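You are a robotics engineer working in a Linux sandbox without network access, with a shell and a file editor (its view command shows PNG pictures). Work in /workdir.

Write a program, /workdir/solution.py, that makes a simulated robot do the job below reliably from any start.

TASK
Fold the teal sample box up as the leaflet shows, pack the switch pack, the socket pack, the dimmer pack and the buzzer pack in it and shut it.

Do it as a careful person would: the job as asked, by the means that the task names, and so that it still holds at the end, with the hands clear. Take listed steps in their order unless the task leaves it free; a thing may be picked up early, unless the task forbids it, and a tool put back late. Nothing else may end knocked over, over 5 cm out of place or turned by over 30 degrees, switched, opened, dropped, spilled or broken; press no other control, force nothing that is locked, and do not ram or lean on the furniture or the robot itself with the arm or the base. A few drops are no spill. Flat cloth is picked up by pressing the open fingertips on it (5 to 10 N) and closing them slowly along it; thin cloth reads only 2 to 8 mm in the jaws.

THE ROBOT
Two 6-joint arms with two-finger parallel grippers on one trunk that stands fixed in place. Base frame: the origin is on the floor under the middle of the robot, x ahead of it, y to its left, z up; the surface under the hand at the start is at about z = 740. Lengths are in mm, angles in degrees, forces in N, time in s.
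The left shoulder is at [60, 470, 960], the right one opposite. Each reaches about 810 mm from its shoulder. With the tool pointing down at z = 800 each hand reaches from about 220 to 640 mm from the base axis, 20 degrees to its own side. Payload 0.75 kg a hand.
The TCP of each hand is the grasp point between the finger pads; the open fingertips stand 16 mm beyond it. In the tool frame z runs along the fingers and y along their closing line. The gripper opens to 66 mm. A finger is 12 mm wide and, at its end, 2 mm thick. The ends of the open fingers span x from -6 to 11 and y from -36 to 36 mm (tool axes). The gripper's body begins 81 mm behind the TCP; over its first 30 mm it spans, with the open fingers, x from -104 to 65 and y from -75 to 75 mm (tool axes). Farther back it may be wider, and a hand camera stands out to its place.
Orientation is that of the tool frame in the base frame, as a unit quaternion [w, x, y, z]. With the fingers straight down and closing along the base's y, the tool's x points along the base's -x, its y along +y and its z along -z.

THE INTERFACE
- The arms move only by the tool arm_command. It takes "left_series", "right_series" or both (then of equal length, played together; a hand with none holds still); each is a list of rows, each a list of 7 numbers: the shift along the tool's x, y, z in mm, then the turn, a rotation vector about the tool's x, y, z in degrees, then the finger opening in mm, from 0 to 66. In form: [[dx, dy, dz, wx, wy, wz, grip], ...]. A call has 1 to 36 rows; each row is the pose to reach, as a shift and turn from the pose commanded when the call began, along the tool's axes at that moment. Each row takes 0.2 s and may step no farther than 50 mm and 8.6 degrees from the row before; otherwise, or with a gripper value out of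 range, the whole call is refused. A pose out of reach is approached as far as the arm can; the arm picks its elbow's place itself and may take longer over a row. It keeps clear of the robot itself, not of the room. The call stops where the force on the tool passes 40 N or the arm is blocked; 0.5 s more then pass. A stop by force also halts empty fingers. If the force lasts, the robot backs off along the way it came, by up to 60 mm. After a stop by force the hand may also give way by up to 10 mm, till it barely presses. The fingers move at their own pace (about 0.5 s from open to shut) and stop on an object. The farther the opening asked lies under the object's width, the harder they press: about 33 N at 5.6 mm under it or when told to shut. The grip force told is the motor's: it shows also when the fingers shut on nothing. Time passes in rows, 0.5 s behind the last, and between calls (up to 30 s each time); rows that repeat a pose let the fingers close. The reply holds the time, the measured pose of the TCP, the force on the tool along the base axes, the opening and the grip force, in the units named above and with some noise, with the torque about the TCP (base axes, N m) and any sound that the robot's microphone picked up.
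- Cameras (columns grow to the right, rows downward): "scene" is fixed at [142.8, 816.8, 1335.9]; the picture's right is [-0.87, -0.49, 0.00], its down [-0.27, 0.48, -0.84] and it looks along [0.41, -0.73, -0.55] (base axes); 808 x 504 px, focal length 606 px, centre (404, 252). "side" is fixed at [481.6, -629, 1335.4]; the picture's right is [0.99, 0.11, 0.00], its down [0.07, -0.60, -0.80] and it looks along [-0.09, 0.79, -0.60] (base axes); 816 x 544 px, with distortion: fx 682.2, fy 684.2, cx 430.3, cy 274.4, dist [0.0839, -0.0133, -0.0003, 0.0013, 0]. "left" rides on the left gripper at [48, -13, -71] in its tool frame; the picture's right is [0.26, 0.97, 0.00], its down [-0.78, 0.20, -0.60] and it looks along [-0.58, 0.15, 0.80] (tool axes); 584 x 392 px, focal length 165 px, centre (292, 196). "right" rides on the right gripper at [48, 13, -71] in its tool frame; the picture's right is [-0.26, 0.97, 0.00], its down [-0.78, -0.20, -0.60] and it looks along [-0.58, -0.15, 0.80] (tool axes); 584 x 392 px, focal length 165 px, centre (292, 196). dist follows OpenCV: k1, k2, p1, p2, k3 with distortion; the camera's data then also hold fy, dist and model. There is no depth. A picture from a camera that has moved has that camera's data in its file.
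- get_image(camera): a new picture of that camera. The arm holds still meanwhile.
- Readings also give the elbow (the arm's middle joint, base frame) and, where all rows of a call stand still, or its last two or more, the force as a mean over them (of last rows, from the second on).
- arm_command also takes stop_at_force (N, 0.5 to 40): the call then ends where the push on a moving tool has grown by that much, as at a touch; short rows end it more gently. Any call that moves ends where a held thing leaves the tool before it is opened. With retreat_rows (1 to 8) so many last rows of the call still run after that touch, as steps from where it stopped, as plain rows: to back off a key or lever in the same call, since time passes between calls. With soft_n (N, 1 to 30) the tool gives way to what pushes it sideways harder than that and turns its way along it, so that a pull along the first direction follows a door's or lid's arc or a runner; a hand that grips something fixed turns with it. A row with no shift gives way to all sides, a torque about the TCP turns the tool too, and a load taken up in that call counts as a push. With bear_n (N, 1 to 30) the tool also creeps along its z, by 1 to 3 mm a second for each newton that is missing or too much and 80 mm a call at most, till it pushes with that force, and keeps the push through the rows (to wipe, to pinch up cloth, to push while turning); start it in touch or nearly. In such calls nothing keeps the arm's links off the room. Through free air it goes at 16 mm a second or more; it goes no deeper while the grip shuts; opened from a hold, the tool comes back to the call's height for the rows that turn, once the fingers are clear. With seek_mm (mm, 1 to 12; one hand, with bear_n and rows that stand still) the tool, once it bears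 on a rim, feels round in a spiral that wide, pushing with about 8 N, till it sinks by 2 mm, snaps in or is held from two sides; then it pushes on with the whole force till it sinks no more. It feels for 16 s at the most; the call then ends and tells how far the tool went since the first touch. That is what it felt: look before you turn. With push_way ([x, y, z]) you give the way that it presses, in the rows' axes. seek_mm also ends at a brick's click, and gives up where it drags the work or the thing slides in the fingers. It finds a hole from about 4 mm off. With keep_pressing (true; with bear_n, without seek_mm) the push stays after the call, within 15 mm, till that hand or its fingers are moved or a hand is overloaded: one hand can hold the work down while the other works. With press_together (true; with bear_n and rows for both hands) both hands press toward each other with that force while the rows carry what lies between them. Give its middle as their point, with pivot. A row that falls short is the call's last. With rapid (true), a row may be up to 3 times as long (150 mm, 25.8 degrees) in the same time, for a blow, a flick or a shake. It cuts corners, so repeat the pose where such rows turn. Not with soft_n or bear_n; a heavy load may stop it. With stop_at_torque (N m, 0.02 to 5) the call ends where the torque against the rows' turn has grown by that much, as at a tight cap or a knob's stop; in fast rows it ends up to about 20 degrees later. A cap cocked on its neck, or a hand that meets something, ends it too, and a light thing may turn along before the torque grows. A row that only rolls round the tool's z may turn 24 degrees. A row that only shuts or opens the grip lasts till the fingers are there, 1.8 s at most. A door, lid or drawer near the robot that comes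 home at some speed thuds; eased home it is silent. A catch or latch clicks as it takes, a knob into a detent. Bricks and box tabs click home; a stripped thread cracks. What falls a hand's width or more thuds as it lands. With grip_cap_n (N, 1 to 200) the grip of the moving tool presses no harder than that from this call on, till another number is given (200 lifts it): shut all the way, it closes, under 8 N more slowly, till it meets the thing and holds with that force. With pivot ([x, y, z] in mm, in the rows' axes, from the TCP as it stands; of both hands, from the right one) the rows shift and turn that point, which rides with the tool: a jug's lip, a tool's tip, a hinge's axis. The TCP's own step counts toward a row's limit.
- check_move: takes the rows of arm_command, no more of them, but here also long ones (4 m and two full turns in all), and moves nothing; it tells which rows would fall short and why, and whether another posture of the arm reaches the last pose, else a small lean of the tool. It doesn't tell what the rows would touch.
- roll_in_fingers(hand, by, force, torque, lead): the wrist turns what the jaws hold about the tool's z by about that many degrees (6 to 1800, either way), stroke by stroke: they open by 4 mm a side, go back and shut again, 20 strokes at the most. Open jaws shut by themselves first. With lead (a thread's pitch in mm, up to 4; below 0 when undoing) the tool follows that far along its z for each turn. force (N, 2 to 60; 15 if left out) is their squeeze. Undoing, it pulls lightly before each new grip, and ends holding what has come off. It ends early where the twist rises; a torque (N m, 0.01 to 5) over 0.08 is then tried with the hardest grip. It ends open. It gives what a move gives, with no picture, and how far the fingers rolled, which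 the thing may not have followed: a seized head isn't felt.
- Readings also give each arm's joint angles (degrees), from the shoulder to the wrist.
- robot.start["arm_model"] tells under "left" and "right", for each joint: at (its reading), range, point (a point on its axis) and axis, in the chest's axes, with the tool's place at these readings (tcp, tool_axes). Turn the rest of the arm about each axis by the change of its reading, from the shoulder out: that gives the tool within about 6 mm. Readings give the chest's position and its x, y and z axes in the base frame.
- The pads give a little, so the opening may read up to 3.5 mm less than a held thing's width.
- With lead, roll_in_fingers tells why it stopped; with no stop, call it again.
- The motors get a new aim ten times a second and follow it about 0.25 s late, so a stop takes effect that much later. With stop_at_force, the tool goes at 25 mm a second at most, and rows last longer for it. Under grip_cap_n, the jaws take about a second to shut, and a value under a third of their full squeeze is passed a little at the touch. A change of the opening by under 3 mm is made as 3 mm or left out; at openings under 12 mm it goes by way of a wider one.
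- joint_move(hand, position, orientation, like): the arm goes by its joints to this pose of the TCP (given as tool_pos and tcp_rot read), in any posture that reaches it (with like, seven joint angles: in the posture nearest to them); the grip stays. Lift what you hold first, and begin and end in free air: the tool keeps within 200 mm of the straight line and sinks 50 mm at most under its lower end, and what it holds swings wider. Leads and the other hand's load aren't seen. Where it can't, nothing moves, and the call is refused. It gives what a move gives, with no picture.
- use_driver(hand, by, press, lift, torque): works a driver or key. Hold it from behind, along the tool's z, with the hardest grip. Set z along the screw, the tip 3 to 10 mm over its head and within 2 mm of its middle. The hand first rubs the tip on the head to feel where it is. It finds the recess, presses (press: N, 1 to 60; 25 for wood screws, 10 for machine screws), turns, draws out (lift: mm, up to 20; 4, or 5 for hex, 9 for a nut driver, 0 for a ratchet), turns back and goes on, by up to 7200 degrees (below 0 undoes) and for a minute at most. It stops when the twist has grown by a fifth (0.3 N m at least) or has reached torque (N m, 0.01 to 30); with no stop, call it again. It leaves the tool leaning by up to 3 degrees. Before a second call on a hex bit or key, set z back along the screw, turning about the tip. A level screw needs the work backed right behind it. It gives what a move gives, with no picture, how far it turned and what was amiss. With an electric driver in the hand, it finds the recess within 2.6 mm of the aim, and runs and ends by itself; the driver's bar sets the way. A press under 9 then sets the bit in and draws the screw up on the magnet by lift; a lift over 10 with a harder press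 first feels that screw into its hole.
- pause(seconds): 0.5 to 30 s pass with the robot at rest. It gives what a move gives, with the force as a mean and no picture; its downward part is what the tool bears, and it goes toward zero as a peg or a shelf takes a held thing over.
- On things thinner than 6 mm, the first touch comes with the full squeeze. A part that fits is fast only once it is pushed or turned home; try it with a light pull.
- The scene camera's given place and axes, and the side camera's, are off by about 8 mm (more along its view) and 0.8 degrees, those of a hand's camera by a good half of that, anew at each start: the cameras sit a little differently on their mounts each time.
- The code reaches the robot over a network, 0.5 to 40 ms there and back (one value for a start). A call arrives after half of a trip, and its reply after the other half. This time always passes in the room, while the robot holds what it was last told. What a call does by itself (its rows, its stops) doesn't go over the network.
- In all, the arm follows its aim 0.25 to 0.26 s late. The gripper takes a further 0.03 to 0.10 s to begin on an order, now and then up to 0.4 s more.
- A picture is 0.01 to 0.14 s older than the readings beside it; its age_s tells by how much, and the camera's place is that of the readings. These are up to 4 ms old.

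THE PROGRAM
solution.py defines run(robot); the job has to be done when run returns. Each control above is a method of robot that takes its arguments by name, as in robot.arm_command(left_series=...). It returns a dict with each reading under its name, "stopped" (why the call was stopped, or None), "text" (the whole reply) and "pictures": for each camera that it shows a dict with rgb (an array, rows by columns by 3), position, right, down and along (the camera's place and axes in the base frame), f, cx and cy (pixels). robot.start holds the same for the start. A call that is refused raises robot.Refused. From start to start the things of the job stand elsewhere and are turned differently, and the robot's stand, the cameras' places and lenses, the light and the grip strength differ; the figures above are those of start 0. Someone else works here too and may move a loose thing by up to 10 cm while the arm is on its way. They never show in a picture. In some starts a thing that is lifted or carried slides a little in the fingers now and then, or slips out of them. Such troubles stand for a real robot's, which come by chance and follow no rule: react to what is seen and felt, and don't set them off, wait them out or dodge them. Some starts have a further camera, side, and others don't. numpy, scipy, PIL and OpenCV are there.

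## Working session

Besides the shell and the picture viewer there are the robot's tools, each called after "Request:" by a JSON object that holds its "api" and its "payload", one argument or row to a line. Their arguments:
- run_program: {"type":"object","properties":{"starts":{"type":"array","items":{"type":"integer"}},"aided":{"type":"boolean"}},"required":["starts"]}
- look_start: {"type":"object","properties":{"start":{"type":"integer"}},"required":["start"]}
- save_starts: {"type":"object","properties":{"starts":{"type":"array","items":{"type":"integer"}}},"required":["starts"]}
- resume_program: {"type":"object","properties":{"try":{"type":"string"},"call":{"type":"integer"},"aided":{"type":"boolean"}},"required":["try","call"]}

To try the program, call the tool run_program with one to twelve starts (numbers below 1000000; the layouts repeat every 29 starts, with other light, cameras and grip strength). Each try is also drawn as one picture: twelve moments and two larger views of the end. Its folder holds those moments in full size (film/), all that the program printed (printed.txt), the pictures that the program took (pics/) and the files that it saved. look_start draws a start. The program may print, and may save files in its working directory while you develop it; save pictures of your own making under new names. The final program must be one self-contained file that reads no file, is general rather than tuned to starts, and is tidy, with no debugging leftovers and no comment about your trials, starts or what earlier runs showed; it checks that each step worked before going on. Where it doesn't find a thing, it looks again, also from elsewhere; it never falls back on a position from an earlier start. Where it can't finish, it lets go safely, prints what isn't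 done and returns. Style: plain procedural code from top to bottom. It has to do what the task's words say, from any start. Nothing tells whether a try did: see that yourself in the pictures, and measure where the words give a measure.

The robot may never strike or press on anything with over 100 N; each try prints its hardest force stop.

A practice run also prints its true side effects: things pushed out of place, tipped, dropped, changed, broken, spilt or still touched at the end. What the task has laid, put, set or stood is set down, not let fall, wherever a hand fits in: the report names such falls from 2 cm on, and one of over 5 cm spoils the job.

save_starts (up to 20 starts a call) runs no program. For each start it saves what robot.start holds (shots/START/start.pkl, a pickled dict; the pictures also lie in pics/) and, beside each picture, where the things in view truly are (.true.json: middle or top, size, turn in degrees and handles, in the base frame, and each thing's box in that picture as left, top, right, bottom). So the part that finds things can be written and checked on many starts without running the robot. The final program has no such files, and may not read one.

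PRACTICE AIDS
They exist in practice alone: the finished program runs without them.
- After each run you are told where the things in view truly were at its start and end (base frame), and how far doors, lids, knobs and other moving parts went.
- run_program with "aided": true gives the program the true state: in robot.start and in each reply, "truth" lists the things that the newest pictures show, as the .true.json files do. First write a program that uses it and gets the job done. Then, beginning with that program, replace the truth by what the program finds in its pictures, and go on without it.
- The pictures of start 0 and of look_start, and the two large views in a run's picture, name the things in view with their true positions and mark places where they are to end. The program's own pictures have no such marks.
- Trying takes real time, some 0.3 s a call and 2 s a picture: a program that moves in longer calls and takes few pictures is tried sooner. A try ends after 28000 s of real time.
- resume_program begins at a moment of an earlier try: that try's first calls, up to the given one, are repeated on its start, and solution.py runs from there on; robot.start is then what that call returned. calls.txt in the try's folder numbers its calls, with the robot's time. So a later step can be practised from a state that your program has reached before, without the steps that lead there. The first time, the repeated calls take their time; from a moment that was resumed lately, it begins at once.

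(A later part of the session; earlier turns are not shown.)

```bash
cd /workdir/src; cat e_plan.py
```

```text
# ---------------------------------------------------------------- choosing hands, grips and places

ROOMY, ENOUGH = 9, 3  # the room wanted when a place is chosen, and that needed to go ahead
SIDES = ["left side", "right side"]
EARS = ["left front ear", "right front ear", "left back ear", "right back ear"]
FRONT = ["front wall", "wall top", "inner wall"]
ROLLED = {**dict(zip(FRONT, (89.6, 84, 95))), **dict.fromkeys(SIDES, 89), **dict.fromkeys(EARS[:2], 89.6)}
SHUT = {"back wall": 88.5, "lid": 90, "flap": 88, **dict.fromkeys(EARS[2:], 89)}
LID_PARTS = ["left wing", "right wing", "flap"]
BOX_SPOTS = grid(range(320, 501, 15), range(-40, 301, 20), range(-30, 61, 15))
REST = {hand: (np.array([300.0, 340 * SIDE[hand], 990]), DOWN, 66) for hand in HANDS}
PACK_SPOTS = grid(range(270, 671, 25), range(-380, 421, 25), range(0, 360, 30))
BOX_GRIPS = pack_grips((0, 180), (0, 10, -10, 18, -18))
STRADDLES = list(itertools.product((1, -1), (0, 22, -22, 44, -44), (0, 10, -10, 20, -20)))
TABLE_GRIPS = (pack_grips((0, 90, 180, 270), (0, 15, -15, 30, -30, 42, -42))
               + pack_grips((0, 72, 90, 108, 180, 252, 270, 288), (50, -50)))


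def leaflet_distance(points):
    """The distance from the leaflet, whose face leans back."""
    if S["leaflet"] is None:
        return np.full(points.shape[:-1], 999.0)
    width, length, lean = LEAFLET
    own = unplaced(points, S["leaflet"]) @ rot(1, lean)
    return np.max([-own[..., 0], own[..., 0] - 200, np.abs(own[..., 1]) - width / 2, own[..., 2] - length], 0)


def stance_of(name):
    return S["stance"].get(name, (PACK, 0))


def is_tipped(name):
    return stance_of(name)[0] is not PACK


def pack_distance(points, name):
    size, floor = stance_of(name)
    return cuboid_distance(unplaced(points, S["packs"][name]), (floor + size[2] / 2) * EZ, size / 2)


def room(hand, p, R, opening, packs):
    """How much room a hand has at poses, toward its joints' limits, the trunk, the table, the leaflet and packs."""
    q, stretch, _ = inverse(hand, p, R)
    balls = arm_balls(hand, p, R, opening)
    gap = np.hypot(np.maximum(balls[..., 0] - CHEST[0], 0), np.maximum(balls[..., 2] - CHEST[1], 0))
    gap = np.minimum(gap, leaflet_distance(balls))
    gap[..., 8:] = np.minimum(gap[..., 8:], balls[..., 8:, 2] - TABLE + 8)
    for name in packs:
        gap = np.minimum(gap, pack_distance(balls, name) + ENOUGH)
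    joints = 2 * np.minimum(q - JOINT_LOW, JOINT_HIGH - q).min(-1)
    return np.min([(gap - RADII).min(-1), 603 - stretch, stretch - 230, joints, 2 * q[..., 4] - 6], 0), q


def balls_as_read(hand, p, R, opening):
    """The balls of an arm where the robot reads it to be: these are what it keeps apart by itself."""
    return arm_balls(hand, *forward(hand, inverse(hand, p, R)[0] - S[hand]["offset"]), opening)


def stroke_room(hand, poses, spot, packs):
    """The least room along each of many strokes, given in the frame of a thing at spot or else of the base."""
    space, q = room(hand, *(poses if spot is None else placed_pose(poses, spot)), packs)
    return np.where((np.abs(np.diff(q, axis=-2)) > 170).any((-1, -2)), -99, space.min(-1))


def strokes(ways, poses_of, cost_of=lambda way: 0):
    ways = list(ways)
    return ways, stacked(stacked(poses_of(way)) for way in ways), np.array([cost_of(way) for way in ways], float)


def presses(points, azimuths, leans, *cuboids):
    """The ways to hold the box down at one of these points, clear of its sides and of cuboids (middle, half size)."""
    ways = []
    for way in itertools.product(points, azimuths, leans, (0, 90, 180, 270)):
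        balls = hand_balls(*press_pose(way))
        balls[:, 0] = np.abs(balls[:, 0])
        if all((cuboid_distance(balls, *cuboid) - RADII[:len(balls)]).min() > 3
               for cuboid in (([88, 0, 26], [6, 127, 26]), *cuboids)):
            ways.append(way)
    return strokes(ways, lambda way: [press_pose(way), press_pose(way, 60)], lambda way: way[2] / 10)


@functools.cache
def choices(step):
    """For a step: the working hand's strokes, the helping hand's, and the gaps between the two hands."""
    rolls, helping, together = (1, -1), None, slice(None)
    if step in LENGTH:
        first, deep = 63 - LENGTH[step], LENGTH[step] + 4 if step != "inner wall" else 30
        along = (0, 25, -25, 45, -45) if step in SIDES else (0, 30, -30) if step == "flap" else (0,)
        working = strokes(itertools.product(rolls, along), lambda way: [
            lever_pose(step, way, inset, height, tilt, opening) for inset, height, tilt, opening in (
                (first, 75, 0, 66), (first, 4, -2, 66), (first, 4, 20, 62), (first, 4, 41, 56),
                (deep, 4, 30, 35))], lambda way: abs(way[1]) / 10)
    elif step in EARS:
        working = strokes(itertools.product(rolls, (0, 12, 22)), lambda way: [ear_pose(step, way, 0, 36, 60)] + [
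            ear_pose(step, way, angle) for angle in range(0, 171, 34)], lambda way: way[1] / 3)
        helping = presses([(x, y, CARD) for x in (-55, 0, 55) for y in (-158, 0, 160)], range(0, 360, 30), (20, 38))
    elif step == "roll":
        working = strokes(STRADDLES, lambda way: [lift_pose(way, *point) for point in LIFT[::4]] + [
            roll_pose(way, *row) for row in STAND_UP[1::3] + ROLL_DOWN[1::3]],
            lambda way: abs(way[2]) / 3 + abs(way[1]) / 15)
        helping = presses([(x, y, CARD) for x in (-25, 0, 25) for y in (5, 15, 28)], range(30, 151, 15), (17, 25, 33),
                          ([55, 67, 28], [31, 2, 28]), ([0, -45, 50], [82, 28, 35]))
    elif step == "seat":
        working = strokes(STRADDLES, lambda way: [front_pose(way, -65.5, 28, 0, 10)])
        helping = strokes([(roll, x * s, sway * s, lean) for roll, x, sway, lean, s in itertools.product(
            rolls, (25, 60), (0, 14, 28, 40), (0, 12, 24), (1, -1))], lambda way: [
            seat_pose(way, 0), seat_pose(way, 40)], lambda way: abs(way[2]) / 8 + way[3] / 4)
    elif step == "press":
        working = strokes(itertools.product(rolls, (0, 45, -45), (0, 14, -14), (0, 12)), lambda way: [
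            seat_pose(way, 0), seat_pose(way, 50)], lambda way: abs(way[1]) / 30 + abs(way[2]) / 8 + way[3] / 4)
    elif step in ("tip up", "tip down"):
        working = strokes(itertools.product(rolls, (0, 30, -30), (0, 15, -15)), lambda way: [
            tip_up_pose(way, 40, 34, 60), tip_up_pose(way, 0, 34, 60), tip_up_pose(way, 0, 34)] + [
            tip_up_pose(way, angle) for angle in range(0, 97 if step == "tip up" else 49, 16)],
            lambda way: abs(way[2]) / 3 + abs(way[1]) / 15)
    elif step.startswith("pack"):
        working = strokes(BOX_GRIPS, lambda way: [shifted(pack_pose(way, height), place) for place in PACK_PLACES
                                                  for height in (70, CARD)], lambda way: abs(way[1]) / 3)
    else:
        working = strokes(itertools.product(rolls, (0, 30, -30)), lambda way: [
            lid_pose(way, 22, 0, 110), lid_pose(way, 60, 0, 110), lid_pose(way, 90, 0, 110), lid_pose(way, 90, 30, 80),
            corner_pose(way, 37), corner_pose(way, 10), lid_hand(way, -20, 53, 0, 66, -1),
            *(shifted(lid_pose(way, 22, 0, 110), [0, 40, z]) for z in (0, 95))], lambda way: abs(way[1]) / 15)
        helping = strokes(itertools.product(rolls, (-90, -105, -75, -120, -60)), lambda way: [
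            guide_pose(way, *point) for point in ((-75, 35), (-110, 115), (-52, 80), (-55, 58))],
            lambda way: abs(way[1] + 90) / 6)
        together = slice(0, 5)
    if helping is None:
        return working, None, None, None
    gaps = [[ball_gap(a[together], b) for b in hand_balls(*helping[1])] for a in hand_balls(*working[1])]
    return working, helping, np.array(gaps), together


def over_table(poses, spot):
    """By how much each stroke's first pose, which presses on the card, keeps the fingertips off the table's edge."""
    return unplaced(placed(poses[0][:, 0] + poses[1][:, 0] @ TIP, spot), S["edge"])[:, 0] - 12


def best_way(step, spot, packs, least=ENOUGH, only=None):
    """(score, room, hand, its way, the other hand's way) for a step with the box at spot, or None."""
    working, helping, gaps, together = choices(step)
    found = []
    for hand in HANDS if only is None else only[:1]:
        space = stroke_room(hand, working[1], spot, packs)[:, None]
        if only:
            space = np.where([[way == only[1]] for way in working[0]], space, -99)
        if step == "press":
            space = np.minimum(space, over_table(working[1], spot)[:, None])
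        if space.max() < least or step == "pack by the " + OTHER[hand]:
            continue
        cost = working[2][:, None]
        if helping:
            space = np.minimum(np.minimum(space, gaps + 6), stroke_room(OTHER[hand], helping[1], spot, packs))
            space = np.minimum(space, over_table(helping[1], spot) + 999 * (step == "lid"))
            cost = cost + helping[2] - 0.4 * np.minimum(gaps - 25, 0) * (step in EARS) + np.array([
                50 * (way in S["shunned"]) - 5 * (S["holding"] == (OTHER[hand], way)) for way in helping[0]])
        score = np.where(space >= least, np.minimum(space, 20) - cost, -np.inf)
        for _ in range(14):
            i, j = np.unravel_index(score.argmax(), score.shape)
            if score[i, j] == -np.inf:
                break
            arms = helping and [(h, *placed_pose([x[k] for x in poses], spot))
                                for h, poses, k in ((hand, working[1], i), (OTHER[hand], helping[1], j))]
            if helping and any(ball_gap(balls(*arms[0])[together], balls(*arms[1])) + 6 < least
                               for balls in (arm_balls, balls_as_read)):
                score[i, j] = -np.inf
            elif step == "roll" and not best_way("seat", spot, packs, least, (hand, working[0][i])):
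                score[i] = -np.inf
            else:
                found.append((score[i, j], space[i, j], hand, working[0][i], helping[0][j] if helping else None))
                break
    return max(found, key=lambda f: f[0], default=None)


def between(a, b):
    count = int(max(norm((b - a)[:2]) / 20, abs(b[2] - a[2]) / 6)) + 1
    return np.linspace(a, b, count + 1)


def box_room(spots):
    """For each spot: how well the box is borne by the table and clear of trunk and leaflet, and of each pack."""
    points = card_points(S["angles"] if S["angles"]["flap"] > 30 else {**S["angles"], "back wall": 0})
    card, upright = placed_at_each(points, spots), points[:, 2] > 12
    floor = placed_at_each(grid((-70, 70), (-60, 60), [0]), spots)
    space = np.min([unplaced(floor, S["edge"])[..., 0].min(1), leaflet_distance(card).min(1) - 8,
                    (card[..., 0] - np.where(upright, CHEST[0] + 10, 110)).min(1)], 0)
    return space, {name: pack_distance(card, name).min(1) for name in S["packs"]}


def wall_grip(spots, packs=()):
    """The best (hand, way) to slide the box along these spots by a wall, or None."""
    walls = ["front wall"] if S["angles"]["front wall"] > 80 else [name for name in SIDES if S["angles"][name] > 65]
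    found = []
    for hand, way in itertools.product(HANDS, itertools.product(walls, (0, 25, -25), (1, -1), (0, 20, -20))):
        ends = [[placed_pose(wall_pose(way, 36, height), spots[k]) for height in (60, 0)] for k in (0, -1)]
        poses = [*ends[0], *(placed_pose(wall_pose(way), spot) for spot in spots), *ends[1][::-1]]
        space = stroke_room(hand, stacked(poses), None, packs)
        if space >= ENOUGH:
            found.append((min(space, 20) - abs(way[1]) / 10 - abs(way[3]) / 4, hand, way))
    return max(found)[1:] if found else None


def route_to(goal):
    """(packs in the way, legs) for sliding the box to the goal, each leg a list of spots; None if there is no way."""
    here = np.array(S["box"], float)
    least = min(box_room(here[None])[0][0], 0) - 3
    turns = sorted({wrap(goal[2] - here[2]), wrap(goal[2] - here[2]) - 360 * np.sign(wrap(goal[2] - here[2]))}, key=abs)
    found = []
    for turn in turns[:1 + (abs(turns[0]) > 120)]:
        end = np.r_[goal[:2], here[2] + turn]
        for via in [None, *grid((0, -60, 60), (0, 80, -80), (0, -turn / 2, turn / 2))[1:]]:
            stops = [here, end] if via is None else [here, (here + end) / 2 + via, end]
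            legs = [between(a, b) for a, b in zip(stops, stops[1:])]
            space, gaps = box_room(np.concatenate(legs)[1:])
            if space.min() > least:
                struck = [name for name, gap in gaps.items() if gap.min() < 10]
                found.append((len(struck) + 0.4 * len(legs), struck, legs))
                if not struck:
                    break
    for _, struck, legs in sorted(found, key=lambda f: f[0])[:6]:
        if all(wall_grip(leg) for leg in legs) and can_clear(struck, swept_by(legs)):
            return struck, legs
    return None


def swept_by(legs):
    return placed_at_each(card_points(S["angles"])[::2], np.concatenate(legs)[::2]).reshape(-1, 3)


def can_clear(names, avoided):
    """Whether these packs, one after the other, can be taken out of the way of these points."""
    packs, move = dict(S["packs"]), True
    for name in names:
        move = move and aside_move(name, avoided)
        if move:
            S["packs"][name] = move[2]
    S["packs"] = packs
    return bool(move)


def roomy_steps(steps, spot, least=ROOMY):
    """How many of the steps in a row have this much room with the box at spot, and their mean score."""
    rooms = []
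    for step in steps:
        key = (step, least, *np.round(spot))
        if key not in S["rooms"]:
            way = best_way(step, spot, (), least)
            S["rooms"][key] = way and way[0]
        under = {"left wing": [-60, 197, 0], "right wing": [60, 197, 0], "flap": [0, 235, 0], "left side": [-80, 0, 0],
                 "inner wall": [0, -120, 0], "tip up": [0, 200, 0]}.get(step, [0, 0, 0])
        caught = step == "tip up" and placed([[-122, 215, 0], [-80, 262, 0]], spot)[:, 0].min() < CHEST[0] - 3
        if S["rooms"][key] is None or caught or unplaced(placed(under, spot), S["edge"])[0] < 8:
            break
        rooms.append(S["rooms"][key])
    return len(rooms), np.mean(rooms or [0])


def better_spot(steps, needed):
    """The packs to move aside and the legs that take the box to a good place for the next steps, or None."""
    space, gaps = box_room(BOX_SPOTS)
    crowd = sum(np.clip((30 - gap) / 20, 0, 1) for gap in gaps.values())
    cost = 7 * crowd + norm((BOX_SPOTS - S["box"])[:, :2]) / 60 + np.abs(wrap(BOX_SPOTS[:, 2] - S["box"][2])) / 30
    untried, ranked, best = [i for i in np.argsort(cost) if space[i] > 0], [], (-np.inf, None)
    for _ in range(40):
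        while untried and (not ranked or 4 * len(steps) + 20 - cost[untried[0]] > max(ranked)[0]):
            i = untried.pop(0)
            count, score = roomy_steps(steps, BOX_SPOTS[i])
            if count:
                worth = 4 * count + 8 * (count == len(steps)) - 25 * (count < needed) + 0.6 * score
                ranked.append((worth - cost[i], i))
        if not ranked or max(ranked)[0] < best[0] + 1:
            break
        worth, i = ranked.pop(ranked.index(max(ranked)))
        route = route_to(BOX_SPOTS[i])
        if route and worth - 2 * len(route[0]) > best[0]:
            best = worth - 2 * len(route[0]), route
    return best[1]


def stroke_balls(step, hand, way, helper):
    """Where the hands go in a step."""
    parts = zip((hand, OTHER[hand]), choices(step)[:2], (way, helper))
    return np.concatenate([hand_balls(*placed_pose([x[options[0].index(chosen)] for x in options[1]], S["box"]))
                           for _, options, chosen in parts if chosen])


def card_now():
    return placed(card_points(S["angles"]), S["box"])


def on_floor(spot):
    """A spot of the base frame in the box frame."""
    return np.r_[unplaced(placed([0, 0, 0], spot), S["box"])[:2], spot[2] - S["box"][2]]


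def is_inside(spot):
    return (np.abs(on_floor(spot)[:2]) < [82, 64]).all()


def finger_points(p, R, opening):
    """Points on the outer faces of the fingers' ends, for any array of poses."""
    up, edge, side = grid((0, 10, 20, 32), (-1, 0, 1), (1, -1)).T
    points = TIP + np.c_[edge * (5 + 0.3 * up), side * (2 + 0.22 * up), -up]
    points = points + np.asarray(opening)[..., None, None] / 2 * side[:, None] * EY
    return p[..., None, :] + points @ np.swapaxes(R, -1, -2)


def room_inside(points):
    """How far sets of points of the base frame keep from the box's walls and from the packs that are packed."""
    points = unplaced(points, S["box"])
    x, y, z = np.moveaxis(points, -1, 0)
    gap = np.maximum(np.minimum(82 - np.abs(x), 62 - np.abs(y - 1.5)), z - 53)
    for spot in S["packed"].values():
        gap = np.minimum(gap, cuboid_distance(unplaced(points + TABLE * EZ, spot), (CARD + 15) * EZ, PACK / 2))
    return gap.min(-1)


def grip_height(name):
    """How much higher than one on the table a pack is gripped; in the box the fingers take only its top."""
    size, floor = stance_of(name)
    return floor + size[2] - PACK[2] + 6 * is_inside(S["packs"][name])


def grip_poses(grips, spots, height=0, spare=12):
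    """The poses of all these grips on a pack at each of these spots."""
    p, R, opening = stacked(pack_pose(grip, height, spare) for grip in grips)
    p = placed_at_each(p, spots)
    return p, rot(2, spots[:, 2])[:, None] @ R, np.broadcast_to(opening, p.shape[:2])


def grip_scores(hand, grips, spots, name, height=0):
    """For each spot of a pack and each grip: how good it is for this hand; below zero where it has no room."""
    p, R, opening = grip_poses(grips, spots, height)
    others = [other for other in S["packs"] if other != name]
    space = np.minimum(*(room(hand, p + up * EZ, R, opening, others)[0] for up in (0, 70)))
    open_ones, fingers = space >= 0, [0, 1, 2, 4, 5, 6] if len(spots) and is_inside(spots[0]) else []
    for up in (0, 70):
        balls = arm_balls(hand, p[open_ones] + up * EZ, R[open_ones], opening[open_ones])
        gaps = cKDTree(card_now()).query(balls, distance_upper_bound=55)[0] - RADII + ENOUGH
        space[open_ones] = np.minimum(space[open_ones], np.delete(gaps, fingers, -1).min(-1))
    cost = np.abs(np.array(grips)[:, 1]) / 5 + (inverse(hand, p, R)[1] - 570).clip(0, 20) / 5
    return np.where(space >= 0, (10 + np.minimum(space, 15) - cost).clip(0.1), -99)


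def pick_scores(hand, grips, name):
    """The same for a pack where it is; in the box, the fingers have to fit in beside it."""
    spots, height = S["packs"][name][None], grip_height(name)
    scores = grip_scores(hand, grips, spots, name, height)[0]
    if is_inside(spots[0]):
        space = room_inside(finger_points(*grip_poses(grips, spots, height, 9)))[0]
        return np.where(space > 0.3, scores + 2 * np.minimum(space, 6), -99)
    return scores


def grips_for(name):
    """The grips that may take a pack to a spot on the table; for a tipped one those that lay it down, if any fits."""
    if not is_tipped(name):
        return TABLE_GRIPS
    grips = pack_grips((0, 90, 180, 270), (1, -1, 12, -12, 25, -25), stance_of(name)[0])
    laying = [grip for grip in grips if grip[2] > PACK[2]]
    return laying if any(pick_scores(hand, laying, name).max() > 0 for hand in HANDS) else grips


def best_carry(name, goals, grips, price=0):
    """The best (hand, grip, goal) to take a pack to one of these spots, or None."""
    found = []
    for hand in HANDS if len(goals) else ():
        here = pick_scores(hand, grips, name)
        usable = [grip for grip, score in zip(grips, here) if score > 0]
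        if usable:
            landing = [squared(grip, is_tipped(name)) for grip in usable]
            there = grip_scores(hand, landing, goals, name)
            start, end = (inverse(hand, *grip_poses(ways, spots)[:2])[0][..., 5]
                          for ways, spots in ((usable, S["packs"][name][None]), (landing, goals)))
            score = here[here > 0] + there - np.abs(end - start) / 40 - np.reshape(price, (-1, 1))
            i, j = np.unravel_index(np.where(there > 0, score, -np.inf).argmax(), score.shape)
            if there[i, j] > 0:
                found.append((score[i, j], hand, usable[j], goals[i]))
    return max(found, key=lambda f: f[0])[1:] if found else None


def free_places():
    """The spots in the box, at or near the packs' places, that have room for a pack and the fingers."""
    shifts, free = grid(range(-8, 9, 2), range(-6, 11, 2), [0]), []
    for place in PACK_PLACES:
        spots = np.c_[placed(place + shifts, S["box"])[:, :2], np.full(len(shifts), S["box"][2])]
        body = placed_at_each(grid(*[np.linspace(-.5, .5, 5)] * 2, [.7]) * PACK, spots)
        fingers = finger_points(*grip_poses(BOX_GRIPS[:1], spots, CARD, 3))[:, 0]
        gap = np.minimum(room_inside(body), 3 * room_inside(fingers))
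        best = (np.minimum(gap, 7) - 0.4 * norm(shifts) - 99 * (gap < 1.5)).argmax()
        free += [spots[best] + turn * EZ for turn in (0, 180) if gap[best] >= 1.5]
    return np.array(free)


def free_spots(name, avoided=np.zeros((0, 3)), spare=16):
    """The spots on the table where a pack can be put down, with so much to spare from all things and these points."""
    middles = PACK_SPOTS[::12] * [1, 1, 0] + (TABLE + 15) * EZ
    across, along, _ = unplaced(middles, S["edge"]).T
    free = (across > 45) & (across < 380) & (along > S["table's span"][0]) & (along < S["table's span"][1])
    free &= (gaps_between(middles, np.r_[card_now(), avoided]).min(1) > 46 + spare) & (leaflet_distance(middles) > 70)
    for other, spot in S["packs"].items():
        free &= (other == name) | (norm(middles[:, :2] - spot[:2]) > 72 + spare)
    return PACK_SPOTS[np.repeat(free, 12)]


def aside_move(name, avoided):
    """The best (hand, grip, goal) to take a pack out of the way of these points, or None."""
    for spare in (16, 0):
        spots = free_spots(name, avoided, spare)
        price = norm((spots - S["packs"][name])[:, :2]) / 40 + (260 - norm((spots - S["box"])[:, :2])).clip(0, 99) / 10
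        move = best_carry(name, spots, grips_for(name), price)
        if move:
            return move
    return None


def path_room(hand, q, opening):
    """The least gap to all things and to the other arm at each of these postures."""
    p, R = forward(hand, q)
    opening, cargo = np.broadcast_to(opening, len(q)), S[hand]["cargo"]
    balls = np.concatenate([arm_balls(hand, p, R, opening), p[:, None] + cargo @ np.swapaxes(R, 1, 2)], 1)
    points, other = balls.reshape(-1, 3), arm_balls(OTHER[hand], *wanted(OTHER[hand]))
    gap = np.min([gaps_between(points, card_now()).min(1) - 3, (gaps_between(points, other) - RADII).min(1) + 4,
                  points[:, 2] - TABLE, *(pack_distance(points, name) for name in S["packs"])], 0)
    gap = gap.reshape(balls.shape[:2]) - np.r_[RADII, np.full(len(cargo), 3)]
    other = balls_as_read(OTHER[hand], *wanted(OTHER[hand]))
    guard = (gaps_between(balls_as_read(hand, p, R, opening).reshape(-1, 3), other) - RADII).min(1).reshape(len(q), -1)
    return np.min([gap.min(1), (guard - RADII).min(1) + 6, room(hand, p, R, opening, ())[0]], 0)


def free_path(hand, goal):
    """The poses of a way by the joints to the goal, and by how much it keeps clear; it may be tight at its ends."""
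    start, found = wanted(hand), []
    rises = [(0, 0), np.maximum((goal[0][2] - start[0][2]) * np.array([1, -1]), 0), (35, 35), (75, 75), (130, 130)]
    for rise, vias in itertools.product(rises, ([], [REST[hand]])):
        stops = [start, shifted(start, rise[0] * EZ), *vias, shifted(goal, rise[1] * EZ), goal]
        q = inverse(hand, *stacked(stops)[:2])[0].clip(JOINT_LOW, JOINT_HIGH)
        counts = np.ceil((np.abs(np.diff(q, axis=0)) / [4, 4, 4, 7, 7, 7]).max(1)).astype(int)
        q = np.concatenate([q[:1]] + [np.linspace(a, b, n + 1)[1:] for a, b, n in zip(q, q[1:], counts)])
        fine = np.concatenate([np.linspace(q[:-1], q[1:], 4)[:3].swapaxes(0, 1).reshape(-1, 6), q[-1:]])
        opening = np.where(np.arange(len(q)) < len(q) - 3, min(start[2], goal[2]), goal[2])
        space, p = path_room(hand, fine, np.repeat(opening, 3)[2:]), forward(hand, fine)[0]
        needed = np.minimum(10, np.minimum(*(space[k] - 2 + 0.1 * norm(p - p[k]) for k in (0, -1))))
        margin = min((space - needed).min(), 0)
        found.append((margin - len(q) / 50, margin, list(zip(*forward(hand, q), opening))[1:] or [goal]))
        if margin == 0 and not vias:
            break
    return max(found, key=lambda f: f[0])[:0:-1]
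```

```bash
cd /workdir/src; cat f_find.py
```

```text
# ---------------------------------------------------------------- going places and looking

# Ways to look at the box: height of the fingertips, lean toward the shoulder and across that, roll about the fingers.
LOOKOUTS = [(125, 0, 0, 0), (85, 35, 20, -70), (75, 35, -25, 30), (85, -10, 20, 70), (75, 12, -25, -30),
            (95, 12, 12, 100)]
TRAY_TILTS = [(0, 0), (0, 18), (0, 33), (26, 26), (34, 34), (42, 42)]  # how the floor and the back wall may rest


def travel(hand, goal, carrying=False):
    """Take a hand through free air to a pose, the other one away if it is in the way. False if a load slips out."""
    for _ in range(8):
        path, margin = free_path(hand, goal)
        if margin < -3 and not at_rest(OTHER[hand]) and not is_holding(OTHER[hand]) and goal is not REST[hand]:
            rest(OTHER[hand])
            path, margin = free_path(hand, goal)
        if margin < -15:
            raise GiveUp(f"the {hand} hand has no free way")
        if go(hand, path, step=46, turn=8, carrying=carrying):
            return True
        if carrying and "left the tool" in (S["reply"]["stopped"] or ""):
            return False
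        if not is_stretched(hand):
            back_off(hand)
    raise GiveUp(f"the {hand} hand is blocked")


def is_stretched(hand):
    """Whether an arm is so straight that its joints' friction alone may read as a force that stops it."""
    return inverse(hand, *wanted(hand)[:2])[1] > 570 and "force" in (S["reply"]["stopped"] or "")


def back_off(hand):
    """Take a hand up a little, and in the same row away from the other arm if that is close."""
    mine, other = (balls_as_read(either, *wanted(either)) for either in (hand, OTHER[hand]))
    gaps = gaps_between(mine, other) - RADII[:, None] - RADII
    i, j = np.unravel_index(gaps.argmin(), gaps.shape)
    away = (mine[i] - other[j]) * [1, 1, 0]
    go(hand, [shifted(wanted(hand), 28 * EZ + 32 * (gaps[i, j] < 10) * away / max(norm(away), 1))], step=46)


def at_rest(hand):
    return norm(wanted(hand)[0] - REST[hand][0]) < 20


def is_holding(hand):
    return S["holding"] is not None and S["holding"][0] == hand


def let_up():
    """The hand that holds the box down comes off it."""
    if S["holding"]:
        hand, S["holding"] = S["holding"][0], None
        pose = wanted(hand)
        go(hand, [shifted(pose, 8 * EZ), shifted(pose, 35 * EZ - 40 * pose[1][:, 2])])


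def rest(hand):
    if is_holding(hand):
        let_up()
    if not at_rest(hand):
        travel(hand, REST[hand])


def lookout(hand, point, style):
    """A pose of this style from which the hand's camera sees a point of the table, as near to it as there is room."""
    height, lean, sway, roll = style
    out = unit((point - SHOULDER[hand]) * [1, 1, 0])
    across = np.cross(EZ, out) * SIDE[hand]
    R = frame(out * np.tan(np.radians(lean + 15 * (hand == "right"))) + across * np.tan(np.radians(sway)) - EZ,
              across * SIDE[hand]) @ rot(2, roll * SIDE[hand])
    for back, up in sorted(grid(range(-100, 201, 25), (0, 40, 80)), key=lambda offset: np.abs(offset).sum()):
        p = point - back * out + (height + up) * EZ - R @ TIP
        q, stretch, _ = inverse(hand, p, R)
        if stretch < 590 and path_room(hand, q[None], 66)[0] > 15:
            return p, R, 66
    return None


def find_box(views):
    """The spot near the last one at which the box, folded as it is, fits these pictures best."""
    evidence = [box_evidence(view, S["angles"], S["box"]) for view in views]
    return best_spot(evidence, S["box"] + grid(*[range(-126, 127, 18)] * 2, range(-36, 37, 9)), 18, 9)[0]


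def apart(a, b):
    """How far the box's rim moves between two spots."""
    return norm(np.subtract(a, b)[:2]) + 2 * abs(wrap(a[2] - b[2]))


def sight_pack(view, name, misfit):
    """The pack as find_pack gives it, if it shows this clearly and is not too far from a hand's camera."""
    found = find_pack(view, name, STANCES) if name in S["stance"] else find_pack(view, name)
    near = found and (view["camera"] not in HANDS or norm(found[1][:2] - view["at"][:2]) < 330)
    return found if near and found[0] < misfit else None


def note_packs(view):
    """Take over the places of those packs on the table that show clearly in a picture and are not where they were."""
    for name in S["packs"].keys() - S["stance"].keys():
        found = sight_pack(view, name, 1.5)
        if found and norm((found[1] - S["packs"][name])[:2]) > 18:
            S["packs"][name] = found[1]


def see_box(hand, unsure=(), guesses=({},), higher=25):
    """Look at the box, from elsewhere if need be. unsure: how far creases may be off; guesses: how they may stand."""
    unsure, known = dict(unsure), S["angles"]
    if known["floor"] > 10 and len(guesses) == 1:
        guesses = [{}, {"floor": 0, "back wall": known["back wall"] - 3}]
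    for attempt, style in enumerate(LOOKOUTS):
        view, fits = look(hand), []
        for searching in (False, True):
            for guess in guesses:
                S["angles"] = {**known, **guess}
                fits.append(track_box(view, find_box([view]) if searching else S["box"], unsure))
            S["angles"] = known
            fit = max(filter(None, fits), key=lambda f: f["count"] * f["share"], default=None)
            if fit and fit["share"] > 0.65:
                break
        if fit:
            S["box"] = fit["spot"]
            if all(fit["spread"][(9 + NAMES.index(name),) * 2] < 3 ** 2 for name in unsure) or attempt > 1:
                S["angles"] = {name: a * (name in unsure or abs(a) > 3) for name, a in fit["angles"].items()}
                note_packs(view)
                return
        elif attempt:
            S["box"] = find_box([look(camera) for camera in S["cameras"]])
            if attempt == 1 and S["locked"] and not S["packed"]:
                guesses = [*guesses, *({"floor": tilt, "back wall": back} for tilt, back in TRAY_TILTS)]
        elif not is_holding(hand):
            go(hand, [shifted(wanted(hand), max(TABLE + 125 + higher - tip_of(wanted(hand))[2], 1) * EZ)])
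        pose = lookout(hand, placed([0, 30, 0], S["box"]), (style[0] + higher, *style[1:]))
        if pose:
            travel(hand, pose)
    raise GiveUp("the box cannot be made out")


def look_down(place, height):
    """A view of a place on the table, by the hand that can come nearest to it."""
    poses = [(hand, lookout(hand, np.r_[place, TABLE], (height, 0, 0, 0))) for hand in HANDS]
    hand, pose = min(poses, key=lambda x: norm(tip_of(x[1])[:2] - place) + 10 * at_rest(x[0]) if x[1] else 999)
    if pose:
        travel(hand, pose)
    return look(hand)


def look_for_pack(name, hand=None):
    """Find a pack, first from where this hand is. Whether that one look did it."""
    last = [S["packs"].pop(name)[:2]] if name in S["packs"] else []
    stations, hints, direct = [hand] * bool(hand) + S["cameras"], [], True
    places = last + [S["box"][:2], (400, -130), (520, -200), (300, -130), (400, 150), (400, 330), (560, 100)]
    while stations or places:
        station = (stations or places).pop(0)
        view = look(station) if isinstance(station, str) else look_down(station, 170)
        found = sight_pack(view, name, 3 if station is hand else 2.5)
        if found:
            S["packs"][name] = found[1]
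            if name in S["stance"]:
                if view["at"][2] > TABLE + 240 or norm(found[1][:2] - view["at"][:2]) > 90:
                    direct, found = False, sight_pack(look_down(found[1][:2], 105), name, 3) or found
                S["packs"][name], S["stance"][name] = found[1:]
            return direct
        direct = False
        for place in glimpses(view, name):
            if len(hints) < 5 and all(norm(place - hint) > 30 for hint in hints):
                hints.append(place)
                places.insert(0, place)
    if name in S["stance"]:
        raise GiveUp(f"the {name} cannot be found")
    S["stance"][name] = STANCES[0]
    look_for_pack(name)
    return False


def glance_at_box(hand):
    """Bring the box's spot up to date from where a hand is. Whether the box could be made out."""
    view = look(hand)
    fit = track_box(view, S["box"], {}) or track_box(view, find_box([view]), {})
    if fit:
        S["box"] = fit["spot"]
    return fit is not None


def fit_blank(view, spots):
    """Where a camera stands, going by the flat blank at one of these spots; or None."""
    fits = []
    for turn, spot in itertools.product([np.zeros(3), *grid(*[(-3, 3)] * 3)], spots):
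        turned = {**view, "axes": exp_rot(turn) @ view["axes"]}
        fit = fit_box(turned, spot, FLAT, doubts(0, 10, 3), (30, 24, 16, 10, 5, 3, 3))
        if fit and fit["count"] > 60 and fit["share"] > 0.55:
            fits.append(fit)
            if fit["share"] > 0.85:
                break
    return max(fits, key=lambda f: f["count"] * f["share"], default=None)


def find_blank(views):
    """The flat blank's spot. Where a part of it is hidden it fits several ways round; its edges tell the right one."""
    evidence, found = [box_evidence(view, FLAT, S["box"]) for view in views], []
    for yaw in range(-150, 180, 60):
        spots = grid(range(200, 600, 22), range(-150, 440, 22), range(yaw, yaw + 60, 12))
        spot, score = best_spot(evidence, spots, 22, 12)
        found.append((score, spot))
    found = [spot for _, spot in sorted(found, key=lambda f: -f[0])[:4]]
    fits = [filter(None, (fit_blank(view, [spot]) for view in views)) for spot in found]
    return found[np.argmax([sum(fit["count"] * fit["share"] ** 2 for fit in some) for some in fits])]


def survey(views, spot):
    """Place the cameras of the first pictures by the blank, then find the packs, the leaflet and the table's edge."""
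    fits = [fit_blank(view, [spot]) for view in views]
    views = [fit["view"] if fit else view for fit, view in zip(fits, views)]
    S["fixed"] = {view["camera"]: (view["axes"], view["at"]) for view in views if view["camera"] not in HANDS}
    for name in PACK_COLOURS:
        found = [(f[0] + norm(placed([0, 0, 0], f[1]) - view["at"]) / view["f"][0] + (fit is None), f[1])
                 for view, fit in zip(views, fits) for f in [find_pack(view, name)] if f]
        if found:
            S["packs"][name] = min(found, key=lambda f: f[0])[1]
    views = [view for view, fit in zip(views, fits) if fit] or views
    S["leaflet"], S["edge"] = find_leaflet(views), find_table_edge(views)
    along = unplaced([[*thing[:2], TABLE] for thing in [spot, *S["packs"].values()]], S["edge"])[:, 1]
    S["table's span"] = along.min() - 45, along.max() + 200


def arm_errors(sightings, moved_at):
    """Fit the joints' offsets, the hand cameras' mounts and the blank's spot before and from a sighting on."""
    def misses(x):
        rows = [x[:24] / np.tile([.7, .7, .7, 2.5, 2.5, 2.5, .45, .45, .45, .4, .3, .5], 2), (x - start)[24:] / 60]
        for k, (hand, q, fit, weights) in enumerate(sightings):
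            own, spot = x[:24].reshape(2, 12)[HANDS.index(hand)], x[27:] if k >= moved_at else x[24:27]
            p, R = forward(hand, q + own[:6])
            at = placed(unplaced(p + R @ (S[hand]["mount"] + own[9:]), spot), fit["spot"])
            axes = rot(2, fit["spot"][2] - spot[2]) @ R @ exp_rot(own[6:9]) @ S[hand]["view"]
            rows.append(weights @ np.r_[at - fit["view"]["at"], log_rot(axes @ fit["view"]["axes"].T)])
        return np.concatenate(rows)

    start = np.r_[np.zeros(24), sightings[0][2]["spot"], sightings[-1][2]["spot"]]
    rough = least_squares(misses, start, max_nfev=4).x
    return least_squares(misses, rough, loss="soft_l1", f_scale=2, max_nfev=8)


def calibrate(first_views):
    """Look at the flat blank in many postures, to learn where the hands truly are. Gives the blank's first spot."""
    sightings = []
    for hand, style in [(hand, None) for hand in HANDS] + list(itertools.product(HANDS[::-1], LOOKOUTS)):
        if style:
            rest(OTHER[hand])
            pose = lookout(hand, placed([0, 30, 0], S["box"]), style)
            if pose is None:
                continue
            travel(hand, pose)
        view = look(hand) if style else first_views[hand]
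        fit = fit_blank(view, [S["box"], find_box([view])])
        if style and not fit and not sightings:
            S["box"] = find_blank([view] + [look(camera) for camera in S["cameras"]])
        if fit:
            spread = fit["spread"][3:9, 3:9] * 0.25 + np.diag([.25, .25, .25, .05, .05, .05]) ** 2
            sightings.append((hand, S[hand]["read"], fit, np.linalg.cholesky(np.linalg.inv(spread)).T))
            S["box"] = fit["spot"]
    if {seen[0] for seen in sightings} != set(HANDS):
        raise GiveUp("the flat box cannot be made out")
    errors = arm_errors(sightings, 0)
    first, splits = errors.x[27:], range(1, len(sightings)) if np.abs(errors.fun).max() > 6 else []
    for split in (arm_errors(sightings, k) for k in splits):
        if split.cost + 15 < errors.cost and apart(split.x[24:27], split.x[27:]) > 8:
            errors, first = split, split.x[24:27]
    for hand, own in zip(HANDS, errors.x[:24].reshape(2, 12)):
        S[hand].update(offset=own[:6], view=exp_rot(own[6:9]) @ S[hand]["view"], mount=S[hand]["mount"] + own[9:])
    S["box"] = errors.x[27:]
    return first


def look_round():
    """Find all things, and learn the arms' errors."""
    start = S["robot"].start
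    S.update(reply=start, clicks=0, fixed={}, angles=dict(FLAT), packs={}, stance={}, packed={}, rooms={},
             holding=None, plan=None, locked=(), shunned=set(), box=np.array([400.0, 150, 0]),
             cameras=[camera for camera in start["pictures"] if camera not in HANDS])
    for hand in HANDS:
        mount, view = camera_mount(hand, start["pictures"][hand])
        S[hand] = dict(offset=np.zeros(6), mount=mount, view=view, opening=66, cargo=np.zeros((0, 3)))
        rest_at(hand, joint_reading(start, hand))
        S[hand]["told"] = told_mount(hand, start["pictures"][hand])
    views = {camera: view_of(camera, picture) for camera, picture in start["pictures"].items()}
    S["box"] = find_blank(list(views.values()))
    survey(list(views.values()), S["box"])
    survey(list(views.values()), calibrate(views))
    for name in PACK_COLOURS:
        if name not in S["packs"]:
            look_for_pack(name)
```

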